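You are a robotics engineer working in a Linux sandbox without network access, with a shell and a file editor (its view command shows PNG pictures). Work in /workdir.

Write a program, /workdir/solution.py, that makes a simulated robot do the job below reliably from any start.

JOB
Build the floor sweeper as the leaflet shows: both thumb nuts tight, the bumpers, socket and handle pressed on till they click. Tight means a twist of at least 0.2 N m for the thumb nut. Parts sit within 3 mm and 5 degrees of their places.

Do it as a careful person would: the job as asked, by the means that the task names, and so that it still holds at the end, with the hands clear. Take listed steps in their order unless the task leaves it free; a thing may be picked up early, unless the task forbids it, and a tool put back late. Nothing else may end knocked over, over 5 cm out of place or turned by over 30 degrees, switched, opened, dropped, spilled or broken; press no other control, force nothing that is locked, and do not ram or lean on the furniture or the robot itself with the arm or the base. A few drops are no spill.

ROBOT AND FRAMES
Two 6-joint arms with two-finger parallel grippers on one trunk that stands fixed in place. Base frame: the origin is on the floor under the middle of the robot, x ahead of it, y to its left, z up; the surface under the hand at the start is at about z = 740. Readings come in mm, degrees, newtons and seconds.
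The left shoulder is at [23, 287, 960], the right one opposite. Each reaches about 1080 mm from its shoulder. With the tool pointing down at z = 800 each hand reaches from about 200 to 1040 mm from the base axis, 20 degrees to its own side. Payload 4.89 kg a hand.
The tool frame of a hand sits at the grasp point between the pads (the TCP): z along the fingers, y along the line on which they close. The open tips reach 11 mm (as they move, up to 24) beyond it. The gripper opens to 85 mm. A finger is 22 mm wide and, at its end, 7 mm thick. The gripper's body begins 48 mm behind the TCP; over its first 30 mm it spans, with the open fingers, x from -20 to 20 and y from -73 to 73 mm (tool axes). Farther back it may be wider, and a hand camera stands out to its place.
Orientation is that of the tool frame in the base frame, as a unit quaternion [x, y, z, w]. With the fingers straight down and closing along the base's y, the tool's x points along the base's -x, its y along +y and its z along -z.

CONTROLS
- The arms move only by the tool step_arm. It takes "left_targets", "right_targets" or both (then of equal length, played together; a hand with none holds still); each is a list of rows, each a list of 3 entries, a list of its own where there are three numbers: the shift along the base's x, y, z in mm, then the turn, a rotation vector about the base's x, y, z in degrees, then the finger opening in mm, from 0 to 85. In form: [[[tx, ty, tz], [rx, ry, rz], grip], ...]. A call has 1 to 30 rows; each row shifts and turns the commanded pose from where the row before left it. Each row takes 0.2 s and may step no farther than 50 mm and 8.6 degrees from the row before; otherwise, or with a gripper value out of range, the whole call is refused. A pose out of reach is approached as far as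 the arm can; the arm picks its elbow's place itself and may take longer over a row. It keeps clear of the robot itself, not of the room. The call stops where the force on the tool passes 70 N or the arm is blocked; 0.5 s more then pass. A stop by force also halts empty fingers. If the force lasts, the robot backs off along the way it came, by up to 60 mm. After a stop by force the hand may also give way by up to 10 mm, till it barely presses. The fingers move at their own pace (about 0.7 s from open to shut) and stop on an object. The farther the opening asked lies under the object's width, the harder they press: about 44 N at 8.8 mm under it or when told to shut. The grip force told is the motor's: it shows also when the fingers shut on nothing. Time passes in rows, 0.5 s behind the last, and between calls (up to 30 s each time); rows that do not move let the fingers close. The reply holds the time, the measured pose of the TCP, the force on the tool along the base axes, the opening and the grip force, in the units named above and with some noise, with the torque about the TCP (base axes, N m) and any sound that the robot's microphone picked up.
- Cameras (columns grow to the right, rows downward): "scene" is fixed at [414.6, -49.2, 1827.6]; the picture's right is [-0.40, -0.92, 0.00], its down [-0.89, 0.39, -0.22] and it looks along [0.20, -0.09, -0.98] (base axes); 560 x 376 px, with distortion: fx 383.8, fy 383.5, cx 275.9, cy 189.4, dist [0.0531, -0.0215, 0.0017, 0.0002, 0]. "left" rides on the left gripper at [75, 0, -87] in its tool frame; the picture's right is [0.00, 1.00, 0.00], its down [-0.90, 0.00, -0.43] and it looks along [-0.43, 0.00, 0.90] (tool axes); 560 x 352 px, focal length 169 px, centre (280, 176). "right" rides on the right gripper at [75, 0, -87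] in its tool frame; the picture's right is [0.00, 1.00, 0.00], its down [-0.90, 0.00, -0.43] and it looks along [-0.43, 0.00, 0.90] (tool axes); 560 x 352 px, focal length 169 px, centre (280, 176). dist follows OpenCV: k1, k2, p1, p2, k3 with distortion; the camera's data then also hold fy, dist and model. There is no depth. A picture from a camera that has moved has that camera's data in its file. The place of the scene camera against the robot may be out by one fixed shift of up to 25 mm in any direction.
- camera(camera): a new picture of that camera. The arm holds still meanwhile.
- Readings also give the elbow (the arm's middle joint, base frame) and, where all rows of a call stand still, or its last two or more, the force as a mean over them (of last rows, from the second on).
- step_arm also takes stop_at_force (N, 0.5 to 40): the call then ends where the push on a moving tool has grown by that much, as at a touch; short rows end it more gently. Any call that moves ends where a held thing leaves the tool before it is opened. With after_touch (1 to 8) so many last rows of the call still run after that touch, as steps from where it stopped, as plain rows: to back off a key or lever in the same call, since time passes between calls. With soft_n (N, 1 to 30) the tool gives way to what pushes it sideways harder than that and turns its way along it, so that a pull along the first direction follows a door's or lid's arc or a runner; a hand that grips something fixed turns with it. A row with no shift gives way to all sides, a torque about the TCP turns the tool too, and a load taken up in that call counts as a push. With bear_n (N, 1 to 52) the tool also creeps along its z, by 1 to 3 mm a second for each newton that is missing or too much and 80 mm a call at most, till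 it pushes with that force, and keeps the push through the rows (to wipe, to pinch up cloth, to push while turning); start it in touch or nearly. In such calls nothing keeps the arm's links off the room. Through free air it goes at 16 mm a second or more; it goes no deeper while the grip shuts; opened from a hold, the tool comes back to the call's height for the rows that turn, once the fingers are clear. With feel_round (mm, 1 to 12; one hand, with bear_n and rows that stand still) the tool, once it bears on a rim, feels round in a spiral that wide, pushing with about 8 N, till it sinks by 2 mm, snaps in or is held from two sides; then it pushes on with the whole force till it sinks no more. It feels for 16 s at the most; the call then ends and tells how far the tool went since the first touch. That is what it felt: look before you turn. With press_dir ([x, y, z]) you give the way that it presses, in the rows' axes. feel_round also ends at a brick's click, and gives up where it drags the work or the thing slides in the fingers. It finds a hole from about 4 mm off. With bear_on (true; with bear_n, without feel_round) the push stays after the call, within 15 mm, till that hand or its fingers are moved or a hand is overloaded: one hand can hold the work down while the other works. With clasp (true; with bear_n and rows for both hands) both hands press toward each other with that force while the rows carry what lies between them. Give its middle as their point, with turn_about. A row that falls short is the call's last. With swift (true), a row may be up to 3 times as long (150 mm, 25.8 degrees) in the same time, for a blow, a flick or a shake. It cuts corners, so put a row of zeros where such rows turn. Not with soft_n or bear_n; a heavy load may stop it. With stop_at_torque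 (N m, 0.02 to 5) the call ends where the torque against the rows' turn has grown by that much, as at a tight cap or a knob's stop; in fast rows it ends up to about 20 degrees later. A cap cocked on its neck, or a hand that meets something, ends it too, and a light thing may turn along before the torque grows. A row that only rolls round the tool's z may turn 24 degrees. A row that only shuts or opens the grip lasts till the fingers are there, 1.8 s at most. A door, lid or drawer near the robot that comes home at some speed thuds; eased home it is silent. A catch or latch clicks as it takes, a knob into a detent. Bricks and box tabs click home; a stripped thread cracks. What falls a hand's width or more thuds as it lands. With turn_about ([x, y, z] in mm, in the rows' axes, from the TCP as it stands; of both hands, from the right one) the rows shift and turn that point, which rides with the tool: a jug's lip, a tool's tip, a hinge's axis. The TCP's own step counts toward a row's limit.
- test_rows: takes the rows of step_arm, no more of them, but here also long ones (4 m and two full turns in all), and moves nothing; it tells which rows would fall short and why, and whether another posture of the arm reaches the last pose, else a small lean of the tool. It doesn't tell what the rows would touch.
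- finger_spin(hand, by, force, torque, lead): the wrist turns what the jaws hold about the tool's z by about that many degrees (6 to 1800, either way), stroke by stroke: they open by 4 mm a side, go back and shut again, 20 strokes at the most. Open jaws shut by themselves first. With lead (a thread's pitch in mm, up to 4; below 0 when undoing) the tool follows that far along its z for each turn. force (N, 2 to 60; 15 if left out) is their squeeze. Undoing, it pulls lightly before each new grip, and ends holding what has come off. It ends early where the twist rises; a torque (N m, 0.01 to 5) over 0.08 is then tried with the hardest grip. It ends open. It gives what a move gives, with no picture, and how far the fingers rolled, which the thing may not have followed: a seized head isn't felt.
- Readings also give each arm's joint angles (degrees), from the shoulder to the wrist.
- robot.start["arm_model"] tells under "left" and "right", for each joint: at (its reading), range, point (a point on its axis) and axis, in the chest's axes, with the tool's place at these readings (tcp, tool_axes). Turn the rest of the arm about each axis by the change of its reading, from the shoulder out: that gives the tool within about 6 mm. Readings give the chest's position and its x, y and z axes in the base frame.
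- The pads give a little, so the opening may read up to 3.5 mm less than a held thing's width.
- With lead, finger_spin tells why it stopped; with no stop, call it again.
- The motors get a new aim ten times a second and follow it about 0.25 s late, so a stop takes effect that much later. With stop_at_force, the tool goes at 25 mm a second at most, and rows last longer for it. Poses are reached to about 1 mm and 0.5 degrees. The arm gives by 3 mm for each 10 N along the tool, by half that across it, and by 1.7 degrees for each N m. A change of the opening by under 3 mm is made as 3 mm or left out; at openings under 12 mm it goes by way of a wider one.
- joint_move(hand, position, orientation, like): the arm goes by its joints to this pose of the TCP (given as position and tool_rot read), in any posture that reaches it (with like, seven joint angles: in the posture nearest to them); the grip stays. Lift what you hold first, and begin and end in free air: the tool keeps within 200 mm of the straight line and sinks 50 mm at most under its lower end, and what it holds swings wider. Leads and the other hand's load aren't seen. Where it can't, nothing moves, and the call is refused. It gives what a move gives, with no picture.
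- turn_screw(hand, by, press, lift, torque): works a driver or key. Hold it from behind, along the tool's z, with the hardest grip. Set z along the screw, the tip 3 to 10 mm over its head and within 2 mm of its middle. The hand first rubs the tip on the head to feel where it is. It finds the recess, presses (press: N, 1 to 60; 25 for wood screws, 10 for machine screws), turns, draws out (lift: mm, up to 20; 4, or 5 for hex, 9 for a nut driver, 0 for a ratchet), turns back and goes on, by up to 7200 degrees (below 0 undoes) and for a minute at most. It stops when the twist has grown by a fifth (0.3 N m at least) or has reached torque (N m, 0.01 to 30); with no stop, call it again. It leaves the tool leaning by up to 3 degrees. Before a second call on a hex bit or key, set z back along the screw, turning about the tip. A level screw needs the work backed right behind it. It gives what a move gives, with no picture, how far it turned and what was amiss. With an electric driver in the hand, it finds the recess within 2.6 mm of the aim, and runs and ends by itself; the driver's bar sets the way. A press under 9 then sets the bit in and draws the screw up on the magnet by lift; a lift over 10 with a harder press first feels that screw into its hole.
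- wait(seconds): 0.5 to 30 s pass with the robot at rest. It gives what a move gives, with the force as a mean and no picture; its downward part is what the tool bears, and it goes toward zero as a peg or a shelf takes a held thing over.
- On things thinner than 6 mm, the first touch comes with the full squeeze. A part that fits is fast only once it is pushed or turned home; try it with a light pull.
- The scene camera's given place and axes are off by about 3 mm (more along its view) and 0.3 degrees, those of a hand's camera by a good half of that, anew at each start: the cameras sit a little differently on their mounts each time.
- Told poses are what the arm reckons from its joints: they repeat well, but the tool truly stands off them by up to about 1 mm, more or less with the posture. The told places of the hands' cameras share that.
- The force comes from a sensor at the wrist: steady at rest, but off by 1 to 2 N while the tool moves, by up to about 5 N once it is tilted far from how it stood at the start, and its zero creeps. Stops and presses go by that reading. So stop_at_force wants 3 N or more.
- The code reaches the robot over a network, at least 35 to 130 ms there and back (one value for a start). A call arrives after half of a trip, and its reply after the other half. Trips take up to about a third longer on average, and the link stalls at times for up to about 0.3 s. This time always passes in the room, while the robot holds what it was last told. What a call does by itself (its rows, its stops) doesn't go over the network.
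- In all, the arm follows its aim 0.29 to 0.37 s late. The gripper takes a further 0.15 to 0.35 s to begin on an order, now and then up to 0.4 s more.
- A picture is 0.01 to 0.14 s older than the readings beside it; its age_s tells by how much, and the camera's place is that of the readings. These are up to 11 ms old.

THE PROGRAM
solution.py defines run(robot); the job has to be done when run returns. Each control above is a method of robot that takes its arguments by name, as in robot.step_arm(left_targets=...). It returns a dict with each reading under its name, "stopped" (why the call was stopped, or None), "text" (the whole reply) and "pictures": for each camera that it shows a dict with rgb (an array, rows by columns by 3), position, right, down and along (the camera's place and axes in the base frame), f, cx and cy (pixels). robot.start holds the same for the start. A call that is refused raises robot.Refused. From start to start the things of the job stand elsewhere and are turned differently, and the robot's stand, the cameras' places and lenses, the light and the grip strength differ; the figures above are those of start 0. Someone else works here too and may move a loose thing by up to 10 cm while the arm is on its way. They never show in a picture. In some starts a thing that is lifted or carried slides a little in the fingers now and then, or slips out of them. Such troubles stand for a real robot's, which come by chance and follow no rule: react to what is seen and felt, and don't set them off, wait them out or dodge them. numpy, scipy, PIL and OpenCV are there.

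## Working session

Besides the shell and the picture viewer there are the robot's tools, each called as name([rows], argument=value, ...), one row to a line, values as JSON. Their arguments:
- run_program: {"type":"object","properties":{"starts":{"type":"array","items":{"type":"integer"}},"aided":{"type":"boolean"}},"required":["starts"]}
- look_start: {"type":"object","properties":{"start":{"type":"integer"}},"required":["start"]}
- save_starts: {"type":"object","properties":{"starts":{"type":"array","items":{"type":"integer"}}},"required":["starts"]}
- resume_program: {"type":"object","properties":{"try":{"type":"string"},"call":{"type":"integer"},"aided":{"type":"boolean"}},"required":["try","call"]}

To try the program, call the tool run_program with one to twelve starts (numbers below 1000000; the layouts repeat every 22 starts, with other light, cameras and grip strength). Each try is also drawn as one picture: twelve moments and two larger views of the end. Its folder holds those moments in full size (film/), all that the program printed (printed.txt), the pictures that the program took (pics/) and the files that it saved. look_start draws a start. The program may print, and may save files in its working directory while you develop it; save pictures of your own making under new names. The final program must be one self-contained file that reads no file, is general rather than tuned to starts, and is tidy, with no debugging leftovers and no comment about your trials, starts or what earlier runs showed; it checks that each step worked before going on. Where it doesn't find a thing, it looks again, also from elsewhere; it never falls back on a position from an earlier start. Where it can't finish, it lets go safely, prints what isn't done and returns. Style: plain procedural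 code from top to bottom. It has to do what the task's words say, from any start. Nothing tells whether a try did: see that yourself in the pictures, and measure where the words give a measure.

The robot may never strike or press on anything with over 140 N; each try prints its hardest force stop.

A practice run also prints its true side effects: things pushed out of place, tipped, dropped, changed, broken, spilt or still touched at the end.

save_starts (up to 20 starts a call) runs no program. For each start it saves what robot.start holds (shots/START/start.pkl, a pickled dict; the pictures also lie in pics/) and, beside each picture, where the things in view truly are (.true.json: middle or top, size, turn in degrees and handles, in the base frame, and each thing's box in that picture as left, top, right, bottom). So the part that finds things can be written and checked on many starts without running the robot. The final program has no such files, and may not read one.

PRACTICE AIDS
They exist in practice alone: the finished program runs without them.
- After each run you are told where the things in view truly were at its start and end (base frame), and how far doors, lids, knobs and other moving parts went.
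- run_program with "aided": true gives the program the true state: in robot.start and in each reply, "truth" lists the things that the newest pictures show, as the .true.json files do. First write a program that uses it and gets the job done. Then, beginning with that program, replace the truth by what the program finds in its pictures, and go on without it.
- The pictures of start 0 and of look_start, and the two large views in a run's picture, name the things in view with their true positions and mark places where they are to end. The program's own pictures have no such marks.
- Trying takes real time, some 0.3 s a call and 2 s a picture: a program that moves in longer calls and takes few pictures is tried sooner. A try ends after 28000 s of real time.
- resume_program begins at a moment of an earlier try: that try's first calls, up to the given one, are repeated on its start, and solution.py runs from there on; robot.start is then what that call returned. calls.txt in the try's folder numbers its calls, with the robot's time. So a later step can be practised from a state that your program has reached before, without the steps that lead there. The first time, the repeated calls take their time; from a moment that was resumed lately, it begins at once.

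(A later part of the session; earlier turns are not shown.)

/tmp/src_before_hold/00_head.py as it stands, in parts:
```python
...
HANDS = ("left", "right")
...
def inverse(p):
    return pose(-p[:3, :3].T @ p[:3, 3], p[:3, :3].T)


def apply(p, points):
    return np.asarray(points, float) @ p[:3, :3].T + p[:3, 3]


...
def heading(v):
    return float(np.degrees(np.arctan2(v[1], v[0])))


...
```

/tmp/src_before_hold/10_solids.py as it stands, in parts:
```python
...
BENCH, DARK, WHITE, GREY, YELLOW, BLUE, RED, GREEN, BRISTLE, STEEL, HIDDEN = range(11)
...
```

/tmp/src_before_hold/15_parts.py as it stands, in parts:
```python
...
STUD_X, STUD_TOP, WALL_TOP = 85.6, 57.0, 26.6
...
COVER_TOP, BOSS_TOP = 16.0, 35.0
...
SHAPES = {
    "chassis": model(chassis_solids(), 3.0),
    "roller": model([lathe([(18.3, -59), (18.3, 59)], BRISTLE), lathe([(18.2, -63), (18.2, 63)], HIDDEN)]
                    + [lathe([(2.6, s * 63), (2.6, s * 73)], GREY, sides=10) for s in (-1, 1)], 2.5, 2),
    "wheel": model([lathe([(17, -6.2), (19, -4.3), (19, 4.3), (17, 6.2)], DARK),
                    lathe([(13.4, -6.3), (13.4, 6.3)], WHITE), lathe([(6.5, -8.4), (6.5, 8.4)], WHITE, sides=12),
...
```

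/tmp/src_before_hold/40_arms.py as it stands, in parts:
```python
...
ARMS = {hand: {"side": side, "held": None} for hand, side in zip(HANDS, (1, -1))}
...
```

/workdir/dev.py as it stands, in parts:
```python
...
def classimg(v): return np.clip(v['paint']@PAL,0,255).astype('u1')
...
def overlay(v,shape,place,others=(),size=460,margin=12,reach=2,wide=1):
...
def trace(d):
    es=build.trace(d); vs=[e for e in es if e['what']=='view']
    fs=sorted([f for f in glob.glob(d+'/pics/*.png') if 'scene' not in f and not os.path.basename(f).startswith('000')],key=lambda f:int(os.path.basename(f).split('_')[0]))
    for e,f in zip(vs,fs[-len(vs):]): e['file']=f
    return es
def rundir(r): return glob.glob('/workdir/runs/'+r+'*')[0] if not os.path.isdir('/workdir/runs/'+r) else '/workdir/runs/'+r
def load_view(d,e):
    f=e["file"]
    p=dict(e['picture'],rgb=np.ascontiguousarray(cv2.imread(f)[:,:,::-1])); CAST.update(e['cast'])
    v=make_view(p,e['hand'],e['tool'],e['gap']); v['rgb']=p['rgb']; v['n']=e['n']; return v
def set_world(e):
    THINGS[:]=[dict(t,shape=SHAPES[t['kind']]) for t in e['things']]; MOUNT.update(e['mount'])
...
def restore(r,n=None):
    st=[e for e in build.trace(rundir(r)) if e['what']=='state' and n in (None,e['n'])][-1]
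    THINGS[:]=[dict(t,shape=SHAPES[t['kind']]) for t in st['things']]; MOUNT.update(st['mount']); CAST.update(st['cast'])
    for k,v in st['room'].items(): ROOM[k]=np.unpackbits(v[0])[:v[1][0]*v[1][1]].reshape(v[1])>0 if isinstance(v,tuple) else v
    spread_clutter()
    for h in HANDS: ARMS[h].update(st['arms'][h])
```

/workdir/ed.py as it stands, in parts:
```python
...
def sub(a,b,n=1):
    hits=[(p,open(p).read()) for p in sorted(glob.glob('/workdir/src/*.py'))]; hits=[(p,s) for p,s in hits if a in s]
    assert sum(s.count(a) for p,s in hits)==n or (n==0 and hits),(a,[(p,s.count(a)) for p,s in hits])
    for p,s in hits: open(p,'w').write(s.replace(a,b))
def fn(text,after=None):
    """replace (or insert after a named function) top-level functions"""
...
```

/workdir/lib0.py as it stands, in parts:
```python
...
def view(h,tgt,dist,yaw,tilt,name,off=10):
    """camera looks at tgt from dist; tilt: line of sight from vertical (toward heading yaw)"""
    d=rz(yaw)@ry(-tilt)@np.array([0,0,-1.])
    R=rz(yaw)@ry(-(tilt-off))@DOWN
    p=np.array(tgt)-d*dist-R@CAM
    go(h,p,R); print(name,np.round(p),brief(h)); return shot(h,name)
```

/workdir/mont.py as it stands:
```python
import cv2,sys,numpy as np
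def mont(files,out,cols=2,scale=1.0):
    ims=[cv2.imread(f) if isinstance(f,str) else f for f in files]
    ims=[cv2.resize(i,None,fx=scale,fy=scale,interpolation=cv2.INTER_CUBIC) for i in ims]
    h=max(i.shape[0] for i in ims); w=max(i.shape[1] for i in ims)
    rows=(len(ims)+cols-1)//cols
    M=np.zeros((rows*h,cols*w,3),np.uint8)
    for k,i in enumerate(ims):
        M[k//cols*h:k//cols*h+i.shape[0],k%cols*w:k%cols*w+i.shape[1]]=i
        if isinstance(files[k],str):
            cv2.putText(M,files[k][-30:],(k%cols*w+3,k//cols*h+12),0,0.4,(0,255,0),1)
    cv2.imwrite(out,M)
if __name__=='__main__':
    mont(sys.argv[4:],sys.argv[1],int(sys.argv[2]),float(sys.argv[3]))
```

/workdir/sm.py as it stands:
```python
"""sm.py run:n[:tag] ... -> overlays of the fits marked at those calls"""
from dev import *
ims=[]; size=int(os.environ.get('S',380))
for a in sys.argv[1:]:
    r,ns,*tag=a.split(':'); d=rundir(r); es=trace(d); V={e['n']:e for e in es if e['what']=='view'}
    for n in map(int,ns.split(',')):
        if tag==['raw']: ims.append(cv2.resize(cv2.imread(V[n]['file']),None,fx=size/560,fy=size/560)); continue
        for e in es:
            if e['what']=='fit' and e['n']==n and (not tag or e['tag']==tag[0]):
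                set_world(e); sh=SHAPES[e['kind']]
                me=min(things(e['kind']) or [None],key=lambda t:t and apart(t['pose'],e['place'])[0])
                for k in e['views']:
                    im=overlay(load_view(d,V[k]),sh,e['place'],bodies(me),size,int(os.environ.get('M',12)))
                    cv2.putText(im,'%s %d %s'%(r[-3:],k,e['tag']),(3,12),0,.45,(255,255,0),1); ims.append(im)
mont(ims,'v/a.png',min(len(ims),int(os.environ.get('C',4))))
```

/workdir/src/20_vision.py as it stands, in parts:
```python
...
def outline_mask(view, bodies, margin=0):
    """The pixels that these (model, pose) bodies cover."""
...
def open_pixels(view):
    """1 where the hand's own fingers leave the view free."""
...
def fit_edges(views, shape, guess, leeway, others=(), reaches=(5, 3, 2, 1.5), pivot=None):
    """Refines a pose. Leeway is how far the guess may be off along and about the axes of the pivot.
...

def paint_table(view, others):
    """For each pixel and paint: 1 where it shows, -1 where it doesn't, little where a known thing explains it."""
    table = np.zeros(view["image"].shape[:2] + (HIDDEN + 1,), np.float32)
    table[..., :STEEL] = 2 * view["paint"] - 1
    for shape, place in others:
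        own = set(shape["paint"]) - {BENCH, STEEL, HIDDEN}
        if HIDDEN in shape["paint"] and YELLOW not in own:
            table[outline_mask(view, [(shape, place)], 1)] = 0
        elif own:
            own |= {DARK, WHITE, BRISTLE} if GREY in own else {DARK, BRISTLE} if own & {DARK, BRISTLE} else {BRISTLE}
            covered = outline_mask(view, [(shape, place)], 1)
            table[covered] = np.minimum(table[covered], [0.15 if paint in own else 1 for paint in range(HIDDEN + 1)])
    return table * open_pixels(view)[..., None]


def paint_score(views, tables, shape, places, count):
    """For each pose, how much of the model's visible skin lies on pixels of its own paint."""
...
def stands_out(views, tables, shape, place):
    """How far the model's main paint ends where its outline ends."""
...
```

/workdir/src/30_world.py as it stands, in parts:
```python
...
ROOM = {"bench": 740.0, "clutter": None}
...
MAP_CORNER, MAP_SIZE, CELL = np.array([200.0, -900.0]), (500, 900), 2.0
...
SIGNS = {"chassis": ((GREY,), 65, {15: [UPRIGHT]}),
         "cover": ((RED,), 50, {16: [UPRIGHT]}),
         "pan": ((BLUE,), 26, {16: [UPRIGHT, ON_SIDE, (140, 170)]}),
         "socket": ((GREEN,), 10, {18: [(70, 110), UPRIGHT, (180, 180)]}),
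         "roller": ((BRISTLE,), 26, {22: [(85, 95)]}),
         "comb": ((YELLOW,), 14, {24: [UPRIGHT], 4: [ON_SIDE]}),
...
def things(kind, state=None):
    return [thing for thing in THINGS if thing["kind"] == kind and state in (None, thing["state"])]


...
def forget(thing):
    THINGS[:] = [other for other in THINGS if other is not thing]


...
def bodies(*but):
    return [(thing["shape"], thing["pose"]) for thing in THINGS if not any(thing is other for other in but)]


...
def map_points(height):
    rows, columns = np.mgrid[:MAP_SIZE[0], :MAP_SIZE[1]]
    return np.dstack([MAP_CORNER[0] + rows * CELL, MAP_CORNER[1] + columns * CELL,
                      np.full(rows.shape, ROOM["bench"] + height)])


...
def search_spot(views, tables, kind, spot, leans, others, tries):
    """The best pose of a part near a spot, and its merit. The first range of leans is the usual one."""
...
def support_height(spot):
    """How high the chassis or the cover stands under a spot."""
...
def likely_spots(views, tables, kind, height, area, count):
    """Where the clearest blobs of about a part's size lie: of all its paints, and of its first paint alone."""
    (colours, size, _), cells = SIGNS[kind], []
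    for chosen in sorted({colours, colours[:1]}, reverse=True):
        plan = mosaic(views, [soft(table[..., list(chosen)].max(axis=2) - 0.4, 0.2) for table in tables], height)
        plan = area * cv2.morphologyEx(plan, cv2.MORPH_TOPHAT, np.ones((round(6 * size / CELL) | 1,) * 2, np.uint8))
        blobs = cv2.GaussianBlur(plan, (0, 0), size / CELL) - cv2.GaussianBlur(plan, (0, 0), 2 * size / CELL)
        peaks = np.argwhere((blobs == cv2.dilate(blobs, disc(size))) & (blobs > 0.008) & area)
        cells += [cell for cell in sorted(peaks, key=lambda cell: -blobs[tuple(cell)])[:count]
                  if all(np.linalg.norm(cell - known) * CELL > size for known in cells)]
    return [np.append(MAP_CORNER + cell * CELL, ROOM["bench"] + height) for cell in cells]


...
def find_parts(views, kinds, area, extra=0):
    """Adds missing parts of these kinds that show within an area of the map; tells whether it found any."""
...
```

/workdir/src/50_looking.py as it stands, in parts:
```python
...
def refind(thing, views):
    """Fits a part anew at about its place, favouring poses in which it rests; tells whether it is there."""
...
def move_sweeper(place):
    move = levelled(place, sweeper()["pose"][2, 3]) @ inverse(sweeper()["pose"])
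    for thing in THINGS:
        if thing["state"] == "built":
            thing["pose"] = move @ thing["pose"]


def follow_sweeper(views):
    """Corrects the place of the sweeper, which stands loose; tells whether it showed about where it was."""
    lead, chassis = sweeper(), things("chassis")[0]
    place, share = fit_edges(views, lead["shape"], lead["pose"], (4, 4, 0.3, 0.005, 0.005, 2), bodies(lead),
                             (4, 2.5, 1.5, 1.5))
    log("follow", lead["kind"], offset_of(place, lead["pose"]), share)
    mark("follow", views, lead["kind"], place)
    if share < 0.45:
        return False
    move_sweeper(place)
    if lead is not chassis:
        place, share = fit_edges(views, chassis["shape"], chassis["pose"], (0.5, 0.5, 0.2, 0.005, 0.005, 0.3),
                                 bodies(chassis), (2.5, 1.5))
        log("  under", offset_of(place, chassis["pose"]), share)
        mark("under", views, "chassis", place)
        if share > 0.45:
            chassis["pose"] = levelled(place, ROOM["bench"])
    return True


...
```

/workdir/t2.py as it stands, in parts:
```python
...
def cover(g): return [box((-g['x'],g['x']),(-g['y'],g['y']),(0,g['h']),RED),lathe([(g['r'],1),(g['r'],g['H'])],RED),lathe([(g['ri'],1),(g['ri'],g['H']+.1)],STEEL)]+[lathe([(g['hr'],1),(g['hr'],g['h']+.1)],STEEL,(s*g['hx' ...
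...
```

```bash
cd /workdir && cat src/80_building.py
```

```text
# ---------------------------------------------------------------- putting a part in its seat

LYING = turn(Y * 90)
SEATS = {"roller": [pose((0, 0, 19.3), LYING)],
         "wheel": [pose((x, y, 19.3), LYING) for x in (-84, 84) for y in (-40, 40)],
         "comb": [pose((0, y, 25)) for y in (-25, 25)],
         "pan": [pose((0, y, 7)) for y in (-50.3, 50.3)],
         "cover": [pose((0, 0, WALL_TOP))],
         "nut": [pose((x, 0, 50.1)) for x in (-STUD_X, STUD_X)],
         "bumper": [pose((x, PIN_Y, 17)) for x in (-PIN_X, PIN_X)],
         "socket": [pose((0, 0, 39.4))],
         "handle": [pose((0, 0, 40))]}


def base_of(kind):
    """The pose of the part that takes a part of this kind."""
    return things("cover" if kind in ("socket", "handle") else "chassis")[0]["pose"]


def free_seat(thing):
    """The nearest seat for a part that is still free."""
    kind, base = thing["kind"], base_of(thing["kind"])
    free = [seat for seat in SEATS[kind]
            if all(apart(base @ seat, built["pose"])[0] > 20 for built in things(kind, "built"))]
    return min(free, key=lambda seat: apart(base @ seat, thing["pose"])[0])


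def lies_in(thing, seat):
    """Whether a part lies in a seat, ready to be fastened if it is of that kind."""
    kind = thing["kind"]
    goal = base_of(kind) @ seat
    off = thing["pose"][:3, 3] - goal[:3, 3]
    lean = angle(thing["pose"][:3, 2], goal[:3, 2])
    lean = min(lean, 180 - lean) if kind in REVERSIBLE else lean
    if kind in FASTENED:
        return np.hypot(*off[:2]) < 4 and off[2] < FITS[kind][0] - 4 and lean < 15
    return np.linalg.norm(off) < 2.5 and lean < 4 and thing["tries"] % 2 == 0


def fetch(hand, thing, seat):
    """Gets a part into a hand that can seat it; gives that hand, the part's seat and the tool's lowest height."""
    base = base_of(thing["kind"])
    if hand is None:
        hand = pick_up(thing, base @ seat)
    else:
        park(other(hand))
        over_bare_bench(hand)
        ARMS[hand]["merit"] = 0.0
        check_hold(hand, snap(hand))
        thing["tries"] += 1
        if thing["kind"] != "handle" and not (ARMS[hand]["merit"] and thing["tries"] % 4):
            put_down(hand)
            raise RuntimeError(f"the {thing['kind']} has to be taken anew")
    for _ in range(3):
        arm = ARMS[hand]
        cost, place, rise = plan_placing(hand, thing, arm["hold"], arm["width"], base @ seat)
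        log("placing", hand, cost, rise)
        if cost < np.inf:
            return hand, inverse(base) @ place, (place @ inverse(arm["hold"]))[2, 3] + rise
        hand = hand_over(hand, base @ seat)
    raise RuntimeError(f"the {thing['kind']} can't be held in a way that suits its seat")


def over_seat(hand, seat, height=0):
    """The tool pose in which the held part is that high over its seat."""
    arm = ARMS[hand]
    return shifted(base_of(arm["held"]["kind"]) @ seat @ inverse(arm["hold"]), Z * height)


def height_over(hand, seat):
    thing = ARMS[hand]["held"]
    return thing["pose"][2, 3] - (base_of(thing["kind"]) @ seat)[2, 3]


def bring_over(hand, seat):
    """Carries a part to a little above its seat, by way of a look straight down at that seat."""
    kind = ARMS[hand]["held"]["kind"]
    height = FITS[kind][0] + 35
    park(other(hand))
    goal = over_seat(hand, seat, height)
    aside = shifted(goal, Z * 15 - goal[:3, 0] * [1, 1, 0] * (120 if kind == "cover" else 45))
    if clearance(hand, aside[None], ARMS[hand]["gap"], laden=True)[0] > 12 and travel(hand, aside):
        views = [snap(hand)]
    else:
        views = look_at(hand, apply(sweeper()["pose"], sweeper()["shape"]["skin"][:60]))
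    for view in views:
        check_hold(hand, view)
    if not follow_sweeper(views):
        refind_sweeper(hand)
    require(travel(hand, over_seat(hand, seat, height - 10)), f"no way leads to the seat of the {kind}")


def way_in(kind, seat, rise):
    """The poses by which a part enters its seat. A comb, whose slots have no lead at their ends, goes in slanting."""
    if kind != "comb":
        return [shifted(seat, Z * (FITS[kind][0] + 3)), shifted(seat, Z * (rise or -1.5))]
    slanting = [seat @ pose(at, turn(Y * 3.5)) for at in ((-1.5, 0, 22), (-1.5, 0, 10.5), (2.5, 0, 10.5))]
    return slanting + [seat @ pose((1.5, 0, min(rise, 8)))]


def tries_round(kind, tool):
    """Where to try for the way in: round the aim, then along the pads, as the part may have slid that way."""
    count, scatter = (20, 1.6) if kind == "handle" else (3, 0.9)
    along = unit(np.cross(tool[:3, 1], Z))
    return ([turn(Z * 137 * k) @ X * scatter * np.sqrt(k) for k in range(count)]
            + [along * side * far for far in (2, 3.5, 5) for side in (1, -1)])


def lower_in(hand, seat, lowest):
    """Lowers a held part into its seat, feeling for the way in, and lets go of it there."""
    kind = ARMS[hand]["held"]["kind"]
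    entry = FITS[kind][0]
    ROBOT["clicked"] = False
    feel(hand, over_seat(hand, seat, entry + 6), 5)
    for aside in tries_round(kind, ARMS[hand]["tool"]):
        view = snap(hand)
        check_hold(hand, view, thorough=False)
        follow_sweeper([view])
        rise = np.clip(round(lowest - over_seat(hand, seat)[2, 3]), 0, FITS[kind][1])
        enough = entry - 4.5 if kind in FASTENED else min(rise + 3, 10)
        first, *rest = (shifted(over_seat(hand, stage), aside) for stage in way_in(kind, seat, rise))
        settle(hand, first)
        for stage in rest:
            if not feel(hand, stage, 6, 3) and ARMS[hand]["tool"][2, 3] > stage[2, 3] + 2:
                break
        log("lowered", kind, aside[:2], offset_of(inverse(base_of(kind)) @ ARMS[hand]["held"]["pose"], seat), rise, ARMS[hand]["force"])
        if kind in FASTENED and kind != "handle" and height_over(hand, seat) > enough:
            bear_down(hand, 8, feel_round=3)
            log("felt round", height_over(hand, seat))
        strayed = np.linalg.norm(ARMS[hand]["tool"][:2, 3] - rest[-1][:2, 3]) > 5.5
        if (height_over(hand, seat) <= enough and not strayed) or (kind in FASTENED and ROBOT["clicked"]):
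            let_go(hand, 8 if kind in FASTENED else 5)
            glide(hand, [backed(ARMS[hand]["aim"], 45 if kind == "handle" else 35)])
            return
        lift(hand, max(3, entry + 6 - height_over(hand, seat)))
    raise RuntimeError(f"the {kind} does not go into its seat")


# ---------------------------------------------------------------- checking and fastening

TIGHT = 0.3
PITCH = 1.0


def top_of(thing):
    return np.append(middle_of(thing)[:2], apply(thing["pose"], thing["shape"]["corners"])[:, 2].max())


def upright_tools(hand, spot, leans):
    """Tool poses whose shut tips touch a spot from above, the handiest first."""
    yaws = heading(sweeper()["pose"][:3, 0]) + np.arange(0, 360, 30)
    tools = np.array([pose(spot + Z * 11 * abs(np.sin(np.radians(lean))), turn(Z * yaw) @ turn(Y * lean) @ DOWN)
                      for yaw in yaws for lean in leans]) @ pose(-Z * tip_of(0))
    costs = 3 * pose_cost(hand, tools) + np.abs(roll_of(hand, tools) - roll_of(hand, ARMS[hand]["tool"][None])) / 200
    return tools[np.argsort(costs + np.tile(np.abs(leans), len(yaws)) / 10)[:np.sum(costs < np.inf)]]


def touch(hand, thing, spot, sweep=()):
    """Sets the shut fingers on a spot on a part, clear of the other hand's sweep; gives how much too high it lies."""
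    tools = upright_tools(hand, spot, range(-45, 46, 15))
    for there in sweep:
        tools = tools[room_between(hand, tools, 0, there, 45) > 10] if len(tools) else tools
    free = (tool for tool in tools if clearance(hand, tool[None], 0, [thing], fine=True)[0] > 0.4)
    for tool in itertools.islice(free, 3):
        if travel(hand, shifted(tool, Z * 18), 0):
            if ARMS[hand]["gap"] > 1:
                set_fingers(hand, 0)
            feel(hand, shifted(tool, -Z * 6), 4, 2.5)
            log("touch", thing["kind"], ARMS[hand]["tool"][2, 3] - tool[2, 3], tool[:3, 2])
            return ARMS[hand]["tool"][2, 3] - tool[2, 3]
    raise RuntimeError(f"no way leads to the top of the {thing['kind']}")


def check_seated(hand, thing):
    """Feels whether a part is down in its place; a comb at both ends, since it can lie aslant."""
    for along in (-45, 45) if thing["kind"] == "comb" else [0]:
        proud = touch(hand, thing, top_of(thing) + along * thing["pose"][:3, 0])
        lift(hand, 22)
        require(abs(proud) < 2.2, f"the {thing['kind']} does not sit in its place")


def share_work(hand, spot):
    """The hand that is to work at a spot, if possible this one, and where the other one can hold the cover down."""
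    cover = sweeper()["pose"]
    end = -55 * np.sign(apply(inverse(cover), spot)[0])
    rests = apply(cover, [(end, y, COVER_TOP) for y in (-45, 45)])
    for worker in (hand, other(hand)):
        aside = (spot[1] - rests[:, 1]) * ARMS[worker]["side"]
        if aside.max() > 0:
            break
    park(other(worker))
    return worker, rests[np.argmax(aside + np.linalg.norm(rests - spot, axis=1))]


def hold_down(hand, rest, sweep=()):
    require(abs(touch(hand, sweeper(), rest, sweep)) < 4, "the cover does not lie where it should")
    bear_down(hand, 25, bear_on=True)


def spin(hand, degrees):
    """Turns a nut stroke by stroke; tells whether it met the twist of a tight one."""
    reply = take_readings(call("finger_spin", hand=hand, by=degrees, torque=TIGHT, lead=PITCH * float(np.sign(degrees))))
    ARMS[hand].update(grip=ARMS[hand]["gap"], aim=ARMS[hand]["tool"])
    return "torque asked" in reply["text"]


def tighten(hand, thing):
    """Screws a nut down its stud while the other hand keeps the sweeper from turning along."""
    hand, rest = share_work(hand, top_of(thing))
    tools = upright_tools(hand, top_of(thing) - Z * 9, [0])
    tool = next((tool for tool in tools[:4] if travel(hand, shifted(tool, Z * 25), 42)), None)
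    require(tool is not None, "no way leads to the nut")
    hold_down(other(hand), rest, [tool @ pose(rotation=turn(Z * yaw)) for yaw in range(0, 360, 20)])
    follow_sweeper([snap(hand)])
    tool = pose([*top_of(thing)[:2], tool[2, 3]], tool[:3, :3])
    require(feel(hand, tool, 6), "the fingers met something on the way to the nut")
    settle(hand, tool)
    set_fingers(hand, 0)
    require(abs(ARMS[hand]["gap"] - 26) < 3, "the fingers did not shut on the nut")
    if thing["tries"] > 2:
        spin(hand, -400)
        glide(hand, [tool])
        set_fingers(hand, 0)
    bear_down(hand, 5)
    for _ in range(5):
        tight = spin(hand, 1080)
        if tight:
            break
        glide(hand, [tool])
    for each in (hand, other(hand)):
        lift(each, 30)
    require(tight, "the nut does not get tight")
    check_seated(hand, thing)


def press_home(hand, thing):
    """Presses on a part, harder and harder, till it clicks. The ears overhang, so a bumper needs both hands."""
    both = thing["kind"] == "bumper"
    if both:
        hand, rest = share_work(hand, top_of(thing))
    proud = touch(hand, thing, top_of(thing))
    require(-3 < proud < FITS[thing["kind"]][0] - 3, f"the {thing['kind']} does not stand in its seat")
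    home = ARMS[hand]["tool"][2, 3] - proud
    if both:
        hold_down(other(hand), rest)
    for force in (15, 28, 40, 52):
        bear_down(hand, force)
        if ROBOT["clicked"]:
            break
    proud = ARMS[hand]["tool"][2, 3] - home
    log("pressed", thing["kind"], force, proud, ROBOT["clicked"])
    for each in (hand, other(hand))[:1 + both]:
        lift(each, 45)
    require(abs(proud) < (3 if ROBOT["clicked"] else 0.6), f"the {thing['kind']} does not click home")
```

```bash
cd /workdir && W=150 ./lg 020_start62 536 569 all | grep -v 'view\|travel' | head -50; S=1.3 python3 sm.py 020_start62:543,556,567,569:raw
```

```text
[536 1318s] hold nut [-0.03 -0. 0.06 -0.05 0.58 0. ] 0.51 0.51 0 False
[536 1318s] follow cover [ 0.17 0.75 0.3 -0. 0. -0.1 ] 0.73
[536 1318s] under [-0.16 -0.08 -0. -0. 0. 0.31] 0.70
[537 1319s] . step left 2 0.00 p (502.50 47.10 828.30) F (-0.60 0.20 -0.20) T (-0.03 -0.07 0.01) gap 26.90 44.20 
[538 1320s] . step left 2 0.00 p (501.40 47.10 828.10) F (-0.60 0.00 0.30) T (-0.01 -0.08 -0.01) gap 26.90 43.50 
[539 1322s] . step left 2 0.00 p (501.40 48.10 828.20) F (-0.60 0.10 -0.20) T (-0.02 -0.08 -0.01) gap 26.90 43.50 
[540 1323s] . step left 7 0.00 {'stop_at_force': 6} p (501.90 47.50 822.90) F (-0.30 -0.40 -1.00) T (-0.02 -0.02 -0.01) gap 26.90 44.60 stopped in row
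[540 1323s] lowered nut [0. 0.] [-0.1 -0.22 12.07 -0.3 -0.07 -0.3 ] 0 [-0.3 -0.4 -1. ]
[541 1338s] . step left 4 0.00 {'bear_n': 8, 'press_dir': [0, 0, -1], 'feel_round': 3} p (493.20 50.70 816.80) F (0.30 -1.70 10.20) T (-0.16 -0.03 -0.
[541 1338s] felt round 5.97
[542 1339s] . step left 2 0.00 p (492.20 52.00 827.80) F (-0.40 0.20 -0.50) T (-0.03 -0.04 -0.03) gap 26.90 43.80 
[543 1339s] hold nut [-0.08 -0.02 -0.03 0.09 1.35 0. ] 0.49 0.52 0 False
[543 1339s] follow cover [-0.59 3.76 0.18 -0. 0. -1.4 ] 0.46
[543 1339s] under [0.04 0.06 0. 0. 0. 0.02] 0.40
[544 1341s] . step left 2 0.00 p (500.50 53.60 827.40) F (-0.70 -0.10 -0.10) T (-0.01 -0.08 -0.02) gap 26.90 43.90 
[545 1342s] . step left 2 0.00 p (500.50 54.50 828.50) F (-0.60 0.10 -0.60) T (-0.03 -0.07 0.00) gap 26.90 43.50 
[546 1343s] . step left 2 0.00 p (500.60 53.50 828.30) F (-0.50 0.10 -0.50) T (-0.03 -0.05 -0.03) gap 26.90 43.70 
[547 1345s] . step left 7 0.00 {'stop_at_force': 6} p (501.10 53.10 820.60) F (-0.10 0.00 0.60) T (-0.04 -0.08 0.00) gap 26.90 43.50 stopped in row 6 
[547 1345s] lowered nut [-0.66 0.61] [-0.13 0.18 9.77 0.13 0.2 -0.08] 0 [-0.1 0. 0.6]
[548 1347s] . step left 3 34.80 p (500.10 53.60 820.70) F (-0.20 0.10 0.10) T (-0.01 -0.02 -0.01) gap 34.60 0.10 
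[549 1348s] . step left 3 34.80 p (500.10 54.20 855.40) F (-0.30 0.30 -0.80) T (-0.05 -0.02 -0.02) gap 34.60 0.20 
[550 1350s] . step left 4 42.00 p (500.20 54.00 837.70) F (-0.50 0.30 -0.20) T (-0.07 -0.06 0.00) gap 42.20 0.10 
[551 1356s] . step right 30 0.00 p (611.40 -75.40 874.60) F (0.50 -0.60 0.10) T (0.10 0.06 -0.03) gap 0.00 35.30 
[552 1360s] . step right 12 0.00 p (650.50 14.20 826.90) F (0.30 -1.40 -0.50) T (0.21 0.06 -0.04) gap 0.00 35.00 
[553 1362s] . step right 10 0.00 {'stop_at_force': 4} p (650.60 14.50 808.20) F (-0.10 -0.50 1.00) T (0.09 -0.05 -0.04) gap 0.00 34.00 stopped in row 
[553 1362s] touch cover -0.46 [-0.23 0.12 -0.97]
[554 1364s] . step right 4 0.00 {'bear_n': 25, 'press_dir': [0, 0, -1], 'bear_on': True} p (650.60 14.50 807.80) F (-6.80 -3.70 24.00) T (0.01 0.05 -0
[555 1364s] follow cover [-3.14 -0.24 0.3 -0. 0. -0.04] 0.59
[555 1364s] under [ 0.1 -0.02 0. 0. -0. 0.06] 0.40
[556 1366s] . step left 6 42.00 {'stop_at_force': 6} p (497.70 53.60 813.20) F (-0.20 0.40 0.10) T (-0.07 -0.02 0.00) gap 42.20 0.10 
[557 1367s] . step left 2 42.00 p (497.70 53.60 813.20) F (-0.40 0.50 0.10) T (-0.08 -0.03 -0.01) gap 42.20 0.00 
[558 1368s] . step left 2 42.00 p (498.30 53.50 812.70) F (-0.50 0.40 -0.10) T (-0.05 -0.06 -0.01) gap 42.20 0.00 
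[559 1369s] . step left 2 42.00 p (497.80 53.60 813.00) F (-0.30 0.00 -0.40) T (-0.01 -0.03 0.00) gap 42.20 0.10 
[560 1373s] . step left 3 0.00 p (499.20 53.60 813.90) F (3.10 -0.10 0.50) T (-0.10 -0.05 -0.03) gap 16.30 43.50 
[560 1373s] TROUBLE nut the fingers did not shut on the nut
[561 1375s] . step left 3 24.30 p (498.70 53.60 814.30) F (-0.30 0.00 -0.40) T (0.01 -0.03 -0.01) gap 24.30 0.10 
[562 1378s] . step left 9 24.30 {'stop_at_force': 15} p (498.10 53.50 852.30) F (-0.70 0.10 -0.70) T (-0.02 -0.08 -0.02) gap 24.30 0.10 
[563 1380s] . step right 9 0.00 {'stop_at_force': 15} p (659.10 9.30 834.90) F (0.60 -0.30 0.30) T (0.05 0.09 -0.02) gap 0.00 34.90 
[564 1387s] . step right 30 0.00 p (440.50 -470.70 1050.10) F (0.30 0.30 -1.00) T (-0.02 0.07 -0.01) gap 0.00 35.50 
[565 1390s] . step right 12 0.00 p (400.40 -559.70 1090.20) F (0.70 0.20 -0.50) T (-0.01 0.12 0.00) gap 0.00 35.40 
[566 1392s] . step left 5 85.00 p (526.30 30.00 847.70) F (-0.70 -0.10 -0.10) T (0.00 -0.06 -0.01) gap 84.80 0.00 
[568 1396s] . step left 14 85.00 p (534.70 9.10 834.50) F (-0.20 0.10 -0.40) T (-0.02 0.00 -0.01) gap 84.80 0.10 
[569 1396s] refind nut [514.47 36.58 796.06] [ 0.99 -0.16 -0. ] (0.06 0.10) moved 24.43
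[569 1396s] found nut [462.89 117.92 741.4 ] [0.01 0.81 0.58] 0.30Traceback (most recent call last):
  File "/workdir/sm.py", line 3, in <module>
    ims=[]; size=int(os.environ.get('S',380))
                 ~~~^^^^^^^^^^^^^^^^^^^^^^^^^
ValueError: invalid literal for int() with base 10: '1.3'
```

View /workdir/v/a.png

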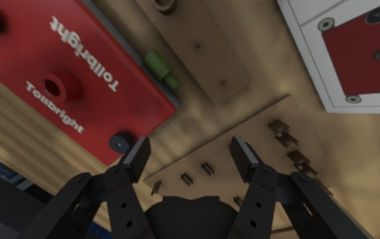

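```bash
cd /workdir && S=480 C=2 python3 sm.py 020_start62:536,543,567,569:raw; grep '^\[541' runs/020_start62/log.txt | cut -c1-500; grep -h "felt round" -B1 runs/0{16,17,18,19,20}*/log.txt | grep -v '^--' | grep -c felt; grep -h "lowered nut" runs/0{16,20}*/log.txt | tr -s ' ' | sed 's/\[ /[/g' | awk '{printf "%s ",$9}'; echo;  grep -h "lowered bumper" runs/0{16,20}*/log.txt | tr -s ' ' | sed 's/\[ /[/g' | awk '{printf "%s ",$9}'; echo;  grep -h "lowered socket" runs/0{16,20}*/log.txt | tr -s ' ' | sed 's/\[ /[/g' | awk '{printf "%s ",$9}'; echo; grep "felt round" runs/0{16,17,18,19,20}*/log.txt | cut -c6-
```

```text
[541 1338s]    . step left 4 0.00 {'bear_n': 8, 'press_dir': [0, 0, -1], 'feel_round': 3} p (493.20 50.70 816.80) F (0.30 -1.70 10.20) T (-0.16 -0.03 -0.03) gap 26.90 43.80 the left tool went since the first touch: [-8.7, 3.5, -0.4]
[541 1338s] felt round 5.97
20
6.5 6.18 6.42 6.18 6.52 6.57 6.19 6.22 6.18 6.18 6.13 11.69 6.37 6.69 6.33 13.46 6.32 6.59 6.69 6.23 12.94 11.98 6.62 6.39 13.37 13.83 6.32 6.39 6.75 6.13 6.33 12.07 9.77 6.01 6.13 6.64 6.55 6.23 6.26 6.15 6.43 13.39 12.73 6.14 
1.67 1.44 1.26 1.63 0.3 1.36 1.09 8.5 0.96 1.65 2.21 1.06 1.72 8.8 1.59 2.01 1.48 1.89 9.25 2.2 1.81 1.81 1.16 1.68 1.41 1.24 3.77 1.67 8.33 1.93 1.81 1.73 1.48 1.04 1.45 1.28 1.26 7.89 8.16 1.05 
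1.91 14.32 1.03 1.27 1.51 1.95 1.7 2.11 15.92 14.02 1.39 1.56 1.83 1.27 16.74 2.21 1.7 2.3 14.61 
016_start46/log.txt:[580 1652s] felt round 1.57
016_start48/log.txt:[560 1459s] felt round 0.90
016_start50/log.txt:[518 1329s] felt round 5.39
016_start51/log.txt:[584 1643s] felt round 1.33
016_start53/log.txt:[516 1309s] felt round 6.36
016_start54/log.txt:[609 1629s] felt round 2.47
016_start58/log.txt:[514 1419s] felt round 1.37
016_start58/log.txt:[587 1585s] felt round 1.65
020_start55/log.txt:[504 1158s] felt round 6.25
020_start55/log.txt:[592 1500s] felt round 5.38
020_start59/log.txt:[417 988s] felt round 6.47
020_start59/log.txt:[466 1242s] felt round 7.21
020_start61/log.txt:[595 1675s] felt round 0.63
020_start62/log.txt:[541 1338s] felt round 5.97
020_start63/log.txt:[583 1593s] felt round 2.39
020_start74/log.txt:[618 1721s] felt round 0.99
020_start87/log.txt:[681 1625s] felt round 6.49
020_start87/log.txt:[731 1878s] felt round 5.93
020_start87/log.txt:[787 2138s] felt round 1.07
020_start87/log.txt:[860 2306s] felt round 1.40
```

View /workdir/v/a.png

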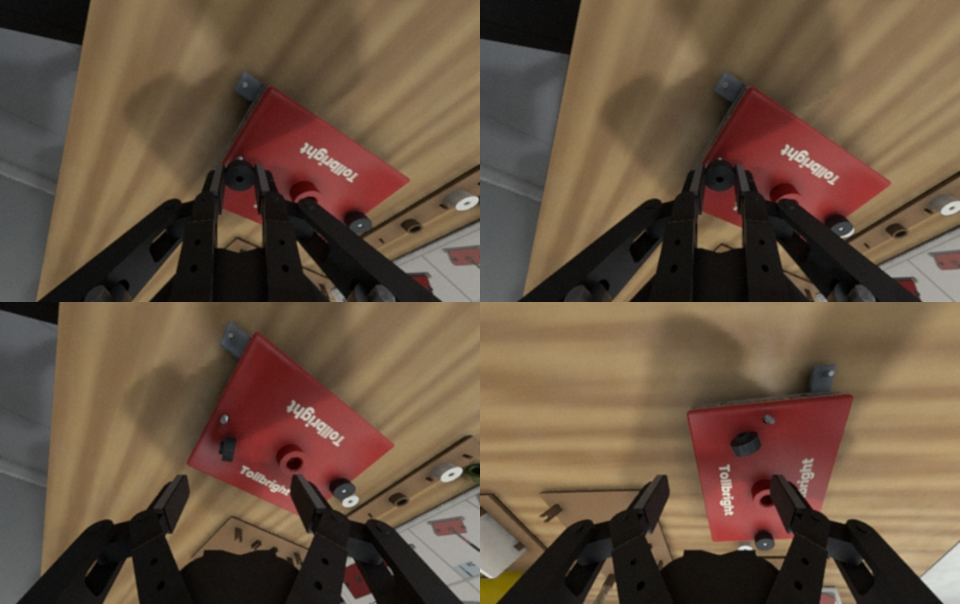

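```bash
cd /workdir && cat > t21.py <<'E'
from dev import *
r='020_start62'; d=rundir(r); es=trace(d)
ev=[e for e in es if e['what']=='view' and e['n'] in (567,569)]
vs=[load_view(d,e) for e in ev]
for h in HANDS: ARMS.setdefault(h,{})
restore(r,513); set_world(ev[-1])
print([ (t['name'],t['centre'],t['yaw'],t.get('tilt')) for t in ev[-1]['truth'] if 'nut' in t['name'] or 'cover' in t['name']])
c=things('cover')[0]; print(c['pose'][:3,3],heading(c['pose'][:3,0]))
t=things('nut','loose')[0]; print(t['pose'][:3,3])
for reaches in ((4,2.5,1.5,1.5),(12,8,5,3,2,1.5)):
    p,s=fit_edges(vs,c['shape'],c['pose'],(4,4,.3,.005,.005,2),bodies(c),reaches); print(p[:3,3],heading(p[:3,0]),s)
move_sweeper(p)
others=bodies(t); tb=[paint_table(v,others) for v in vs]
for lean in ((15,100),(90,90)):
    p,m=search_spot(vs,tb,'nut',np.array([510,33,797.]),[lean],others,3); print(p[:3,3],p[:3,2],m,stands_out(vs,tb,t['shape'],p),paint_score(vs,tb,t['shape'],p[None],400))
print(likely_spots(vs,tb,'nut',16,ROOM['station'],5), likely_spots(vs,tb,'nut',58,ROOM['station'],5))
cv2.imwrite('v/a.png',mont([overlay(v,t['shape'],p,others,300) for v in vs]+[cv2.resize(classimg(v),(480,300)) for v in vs],2) if 0 else np.vstack([np.hstack([cv2.resize(overlay(v,t['shape'],p,others,300),(300,300)),cv2.resize(classimg(v),(480,300))]) for v in vs]))
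E
python3 t21.py
```

```text
[('sweeper cover', [579.0, 59.0, 783.0], 3.0, 0), ('thumb nut', [510.0, 33.0, 797.0], -68.0, 90), ('thumb nut', [663.0, 63.0, 790.0], -39.0, 0)]
[583.83  58.66 766.6 ] -176.70190946861817
[497.8   53.42 790.1 ]
[580.22  58.55 766.39] -177.3247500054466 0.665704423438195
[578.17  58.55 766.67] -177.1257829228792 0.6895649351064113
[517.44  37.23 780.43] [ 0.95 -0.07  0.31] 0.09827523006087331 0.9478584729981379 (array([-2.74]), array([-0.04]))
[510.66  32.67 796.12] [0.92 0.39 0.07] 0.24549460516401655 1.0 (array([-18.91]), array([-0.2]))
[array([316.,  40., 756.]), array([316.,   0., 756.]), array([534.,  34., 756.]), array([ 320., -156.,  756.]), array([ 316., -130.,  756.])] [array([338., -32., 798.]), array([352.,  50., 798.]), array([340.,   2., 798.]), array([514.,  28., 798.]), array([358., -92., 798.])]
```

View /workdir/v/a.png

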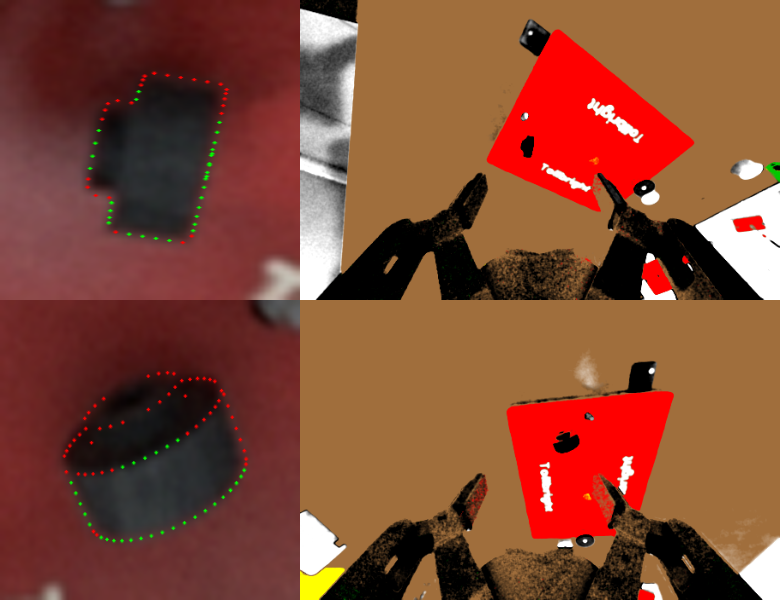

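```bash
cd /workdir && cat > /tmp/p.py <<'E'
import sys; sys.path.insert(0,'/workdir')
from ed import *
fn('''def paint_table(view, others):
    """For each pixel and paint: 1 where it shows, -1 where it doesn't, little where a known thing explains it."""
    table = np.zeros(view["image"].shape[:2] + (HIDDEN + 1,), np.float32)
    table[..., :STEEL] = 2 * view["paint"] - 1
    covers = [(shape, place) for shape, place in others if shape is SHAPES["cover"]]
    for shape, place in others:
        own = set(shape["paint"]) - {BENCH, STEEL, HIDDEN}
        above = [cover for cover in covers if cover[1][2, 3] > apply(place, shape["middle"])[2]]
        shown = outline_mask(view, [(shape, place)], 1) & ~outline_mask(view, above)
        if HIDDEN in shape["paint"] and YELLOW not in own:
            table[shown] = 0
        elif own:
            own |= {DARK, WHITE, BRISTLE} if GREY in own else {DARK, BRISTLE} if own & {DARK, BRISTLE} else {BRISTLE}
            table[shown] = np.minimum(table[shown], [0.15 if paint in own else 1 for paint in range(HIDDEN + 1)])
    return table * open_pixels(view)[..., None]
''')
fn('''def support_height(spots):
    """How high the chassis or the cover stands under a spot, or under each of many."""
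    height = 0.0
    for thing in things("chassis") + things("cover"):
        over = np.all(np.abs(apply(inverse(thing["pose"]), spots)[..., :2]) < (105, 80), axis=-1)
        top = WALL_TOP if thing["kind"] == "chassis" else COVER_TOP
        height = np.maximum(height, over * (thing["pose"][2, 3] + top - ROOM["bench"]))
    return height
''')
sub('''    (colours, size, _), cells = SIGNS[kind], []
''','''    (colours, size, _), cells, level = SIGNS[kind], [], height + support_height(map_points(0))
''')
sub('''0.2) for table in tables], height)''','''0.2) for table in tables], level)''')
sub('''    return [np.append(MAP_CORNER + cell * CELL, ROOM["bench"] + height) for cell in cells]''','''    return [map_points(level)[tuple(cell)] for cell in cells]''')
sub('''    place, share = fit_edges(views, lead["shape"], lead["pose"], (4, 4, 0.3, 0.005, 0.005, 2), bodies(lead),
                             (4, 2.5, 1.5, 1.5))
''','''    near, far = (fit_edges(views, lead["shape"], lead["pose"], (4, 4, 0.3, 0.005, 0.005, 2), bodies(lead),
                           (*wider, 4, 2.5, 1.5, 1.5)) for wider in ((), (12, 8, 6)))
    place, share = far if far[1] > near[1] + 0.02 else near
''')
E
python3 /tmp/p.py; cat >> t21.py <<'E'
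set_world(ev[-1]); t=things('nut','loose')[0]
follow_sweeper(vs); print(refind(t,vs)); forget(t)
near=np.linalg.norm(map_points(0)[...,:2]-[497,53],axis=2)<150
find_parts(vs,['nut'],ROOM['station']&near)
e=[e for e in es if e['what']=='view' and e['n']==543][0]; set_world(e); follow_sweeper([load_view(d,e)])
E
python3 t21.py | tail -14 | tr -s ' ' | cut -c1-200; W=170 ./lg 020_start64 | grep -v follow | grep -v under| tail -48 | head -34
```

```text
[583.83 58.66 766.6 ] -176.70190946861817
[497.8 53.42 790.1 ]
[580.22 58.55 766.39] -177.3247500054466 0.665704423438195
[578.17 58.55 766.67] -177.1257829228792 0.6895649351064113
[510.73 32.56 795.89] [0.91 0.4 0.07] 0.2949891870995586 1.0 (array([-7.06]), array([-0.05]))
[513.78 33.81 795.46] [-0.93 -0.37 0.01] 0.2219468592515087 1.0 (array([-17.]), array([-0.12]))
[array([316., 40., 756.]), array([514. , 34. , 798.6]), array([316., 0., 756.]), array([ 320., -156., 756.]), array([ 316., -130., 756.])] [array([338., -32., 798.]), array([352., 50., 798.]), array([
follow cover [-5.7 -0.13 0.08 0. -0. -0.44] 0.6931594193968634
 under [ 0.11 0.49 0.03 0. 0. -0.4 ] 0.683417771637966
refind nut [510.36 32.44 796.57] [0.92 0.38 0.05] (np.float64(0.27655382021231645), np.float64(0.27655382021231645)) moved 25.29166853486749
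False
 cand nut [514. 34. 798.6] [514.51 35.67 787.15] [ 0.86 -0.46 0.22] 0.12522784182839464 0.12522784182839464
follow cover [-9.13 3.25 -0.11 -0. 0. -1.36] 0.8007346730867491
 under [-0.67 -0.04 -0.01 -0. 0. 0.04] 0.6540038947361536
[719 1798s] lowered handle [2.07 4.88] [ 6.52 2.44 24.31 0.2 -0.29 0.29] 0 [ 0. -0.1 1.4]
[721 1799s] hold handle [ 0.03 0. 0.03 0. 0. -0. ] 0.02 0.02 0 False
[725 1804s] lowered handle [-5.06 -2.25] [-4.64 1.77 19.53 -0.14 0.03 0.15] 0 [ 1.7 2.6 -2.3]
[729 1811s] touch handle 8.07 [ 0. 0. -1.]
[730 1812s] pressed handle 15 7.97 True
[731 1814s] TROUBLE handle the handle does not click home
[736 1830s] refind handle [506.82 77.47 782.59] [-0. 0. 1.] (0.30 0.36) moved 30.92
[740 1836s] refind handle [486.14 84.17 807.35] [-0. -0.01 1. ] (0.70 0.70) moved 32.94
[744 1841s] refind handle [486. 84.82 807.21] [-0. -0.01 1. ] (0.46 0.47) moved 0.68
[746 1847s] touch handle 7.57 [ 0. 0. -1.]
[747 1849s] pressed handle 15 7.47 True
[748 1850s] TROUBLE handle the handle does not click home
[752 1856s] refind handle [349.67 -11.89 751.15] [0.83 0.56 0. ] (0.20 0.26) moved 174.17
[756 1865s] refind handle [486.76 84.86 807.69] [-0.01 -0.01 1. ] (0.53 0.54) moved 47.19
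[760 1872s] refind handle [486.1 83.57 807.5 ] [ 0. -0. 1.] (0.51 0.51) moved 1.46
[762 1878s] touch handle 7.47 [ 0. 0. -1.]
[763 1880s] pressed handle 15 7.47 True
[764 1881s] TROUBLE handle the handle does not click home
[768 1889s] refind handle [484.32 83.1 807.2 ] [0.01 0. 1. ] (0.41 0.41) moved 3.13
[770 1896s] touch handle 7.77 [ 0. 0. -1.]
[771 1897s] pressed handle 15 7.57 True
[772 1898s] TROUBLE handle the handle does not click home
[776 1906s] refind handle [486.88 83.72 803.59] [-0.01 0.01 1. ] (0.29 0.32) moved 2.88
[778 1914s] touch handle 7.67 [ 0. 0. -1.]
[779 1916s] pressed handle 15 7.57 True
[780 1917s] TROUBLE handle the handle does not click home
[784 1924s] refind handle [485.59 83.46 807.06] [ 0. -0. 1.] (0.67 0.69) moved 2.67
[786 1930s] touch handle 7.67 [ 0. 0. -1.]
[787 1932s] pressed handle 15 7.57 True
[788 1933s] TROUBLE handle the handle does not click home
[793 1941s] refind handle [491.72 75.73 764.36] [ 0.05 -0.11 0.99] (0.26 0.26) moved 41.76
[797 1951s] refind handle [486.53 82.87 808.1 ] [-0. 0. 1.] (0.30 0.31) moved 69.04
[801 1960s] refind handle [485.69 83.77 807.29] [ 0. -0. 1.] (0.48 0.48) moved 1.47
[803 1967s] touch handle 7.47 [ 0. 0. -1.]
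```

```bash
cd /workdir && W=150 ./lg 020_start64 625 726 | grep -v follow | grep -v under| head -36; grep -h "pressed handle\|touch handle" runs/0{16,20}*/log.txt | awk '{printf "%s %s %s; ",$3,$5,$6}' | cut -c1-1200; python3 - <<'E'
from dev import *
for r in ('020_start64','020_start63','020_start61'):
    es=build.trace(rundir(r)); T=[t for e in es for t in e.get('truth') or [] if 'handle' in t['name']]
    print([t for t in T if 'tele' in t['name']][0]); print(T[-2:])
E
```

```text
[625 1670s] touch socket 0.97 [ 0. 0. -1.]
[627 1672s] pressed socket 28 -0.13 True
[628 1674s] STATE socket
[633 1690s] refind handle [ 812.16 -261.06 748.1 ] [-0. 0. 1.] (0.62 0.73) moved 2.01
[636 1700s] take handle [ 0.02 -0.12 0.01 -0.06 -0.04 0.01] 0.39
[644 1711s] hold handle [ 0.68 0.35 26.84 -0.16 0.79 0. ] 0.07 0.19 12 False
[644 1711s] placing right 0.03 0.00
[646 1717s] hold handle [ 0.03 0. 0.03 -0. 0. 0. ] 0.03 0.04 0 False
[649 1722s] hold handle [ 0.02 0. 0.03 0. 0. -0. ] 0.03 0.03 0 False
[653 1728s] lowered handle [0. 0.] [-0.73 -0.37 26.02 0.01 0.08 -0.27] 0 [-0.3 0.8 0.9]
[655 1729s] hold handle [ 0.03 -0. 0.03 0. 0. -0. ] 0.03 0.03 0 False
[659 1734s] lowered handle [-1.17 1.09] [ 1.12 1.67 26.02 0. -0.18 0.15] 0 [ 0.9 -0.6 1.2]
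[661 1735s] hold handle [ 0.02 0. 0. -0. 0. 0. ] 0.03 0.03 0 False
[665 1740s] lowered handle [ 0.16 -2.26] [-0.61 -1.32 26.12 0. -0.18 0.19] 0 [-0.9 1. 1.1]
[667 1742s] hold handle [ 0.04 -0.01 0.04 0. 0. -0. ] 0.03 0.03 0 False
[671 1747s] lowered handle [1.74 2.15] [ 3.68 -0.16 26.41 0. -0.18 0.14] 0 [-0.6 -0.2 0.9]
[673 1748s] hold handle [-0.01 0.01 -0.01 -0. -0. 0. ] 0.02 0.02 0 False
[677 1753s] lowered handle [-3.17 -0.45] [-1.4 2.79 26.11 0.2 -0.29 0.2 ] 0 [0.1 0.4 0.8]
[679 1754s] hold handle [ 0.01 -0.01 -0. 0. 0. -0. ] 0.03 0.03 0 False
[683 1760s] lowered handle [ 2.93 -2.05] [ 1.03 -5.11 26.61 -0.46 -0.05 0.24] 0 [-0.9 0.8 1.3]
[685 1761s] hold handle [ 0.01 -0.01 0.02 0. 0. -0. ] 0.02 0.02 0 False
[689 1766s] lowered handle [-0.81 3.83] [ 3.96 2.37 26.49 -0.06 -0.28 -0.29] 0 [ 0.4 -0.5 0.5]
[691 1767s] hold handle [ 0.03 0. 0.01 0. 0. -0. ] 0.03 0.03 0 False
[695 1772s] lowered handle [-2.18 -3.63] [-4.41 -1.16 26.45 0.01 0.08 -0.1 ] 0 [-0.2 0.9 1.3]
[697 1774s] hold handle [ 0.02 -0. 0.02 0. 0. -0. ] 0.03 0.03 0 False
[701 1779s] lowered handle [4.35 1.25] [ 4.63 -2.9 26.39 -0.11 -0.38 0.1 ] 0 [0.2 0.2 1.1]
[703 1780s] hold handle [ 0. -0.01 0.01 0. 0. -0. ] 0.03 0.03 0 False
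[707 1785s] lowered handle [-4.28 2.18] [-0.69 4.74 26.16 0.06 -0.08 -0.08] 0 [0.9 0.2 1.9]
[709 1786s] hold handle [ 0.01 -0.01 -0.01 0. 0. -0. ] 0.03 0.03 0 False
[713 1792s] lowered handle [ 1.73 -4.75] [-2.11 -4.95 25.31 -0.24 0.09 -0.03] 0 [-0.3 0.6 1.6]
[715 1793s] hold handle [ 0. 0.01 0.02 -0. -0. 0. ] 0.02 0.02 0 False
[719 1798s] lowered handle [2.07 4.88] [ 6.52 2.44 24.31 0.2 -0.29 0.29] 0 [ 0. -0.1 1.4]
[721 1799s] hold handle [ 0.03 0. 0.03 0. 0. -0. ] 0.02 0.02 0 False
[725 1804s] lowered handle [-5.06 -2.25] [-4.64 1.77 19.53 -0.14 0.03 0.15] 0 [ 1.7 2.6 -2.3]
touch 1.57 [; pressed 28 0.17; touch 1.07 [; pressed 28 -0.13; touch 1.87 [; pressed 28 0.37; touch 1.06 [; pressed 15 -0.14; touch 1.57 [; pressed 15 0.27; touch 1.87 [; pressed 28 0.37; touch 1.27 [; pressed 15 0.17; touch 1.57 [; pressed 28 0.27; touch 1.38 [; pressed 28 -0.02; touch 1.17 [; pressed 15 -0.23; touch 0.97 [; pressed 28 -0.03; touch 1.37 [; pressed 28 0.27; touch 1.87 [; pressed 28 0.47; touch 1.87 [; pressed 28 0.57; touch 0.87 [; pressed 28 -0.63; touch 8.07 [; pressed 15 7.97; touch 7.57 [; pressed 15 7.47; touch 7.47 [; pressed 15 7.47; touch 7.77 [; pressed 15 7.57; touch 7.67 [; pressed 15 7.57; touch 7.67 [; pressed 15 7.57; touch 7.47 [; pressed 15 7.37; touch 7.67 [; pressed 15 7.57; touch 7.57 [; pressed 15 7.47; touch 1.27 [; pressed 15 -0.23; touch 1.20 [; pressed 28 0.00; touch 1.27 [; pressed 28 0.07; Traceback (most recent call last):
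  File "<stdin>", line 4, in <module>
IndexError: list index out of range
```

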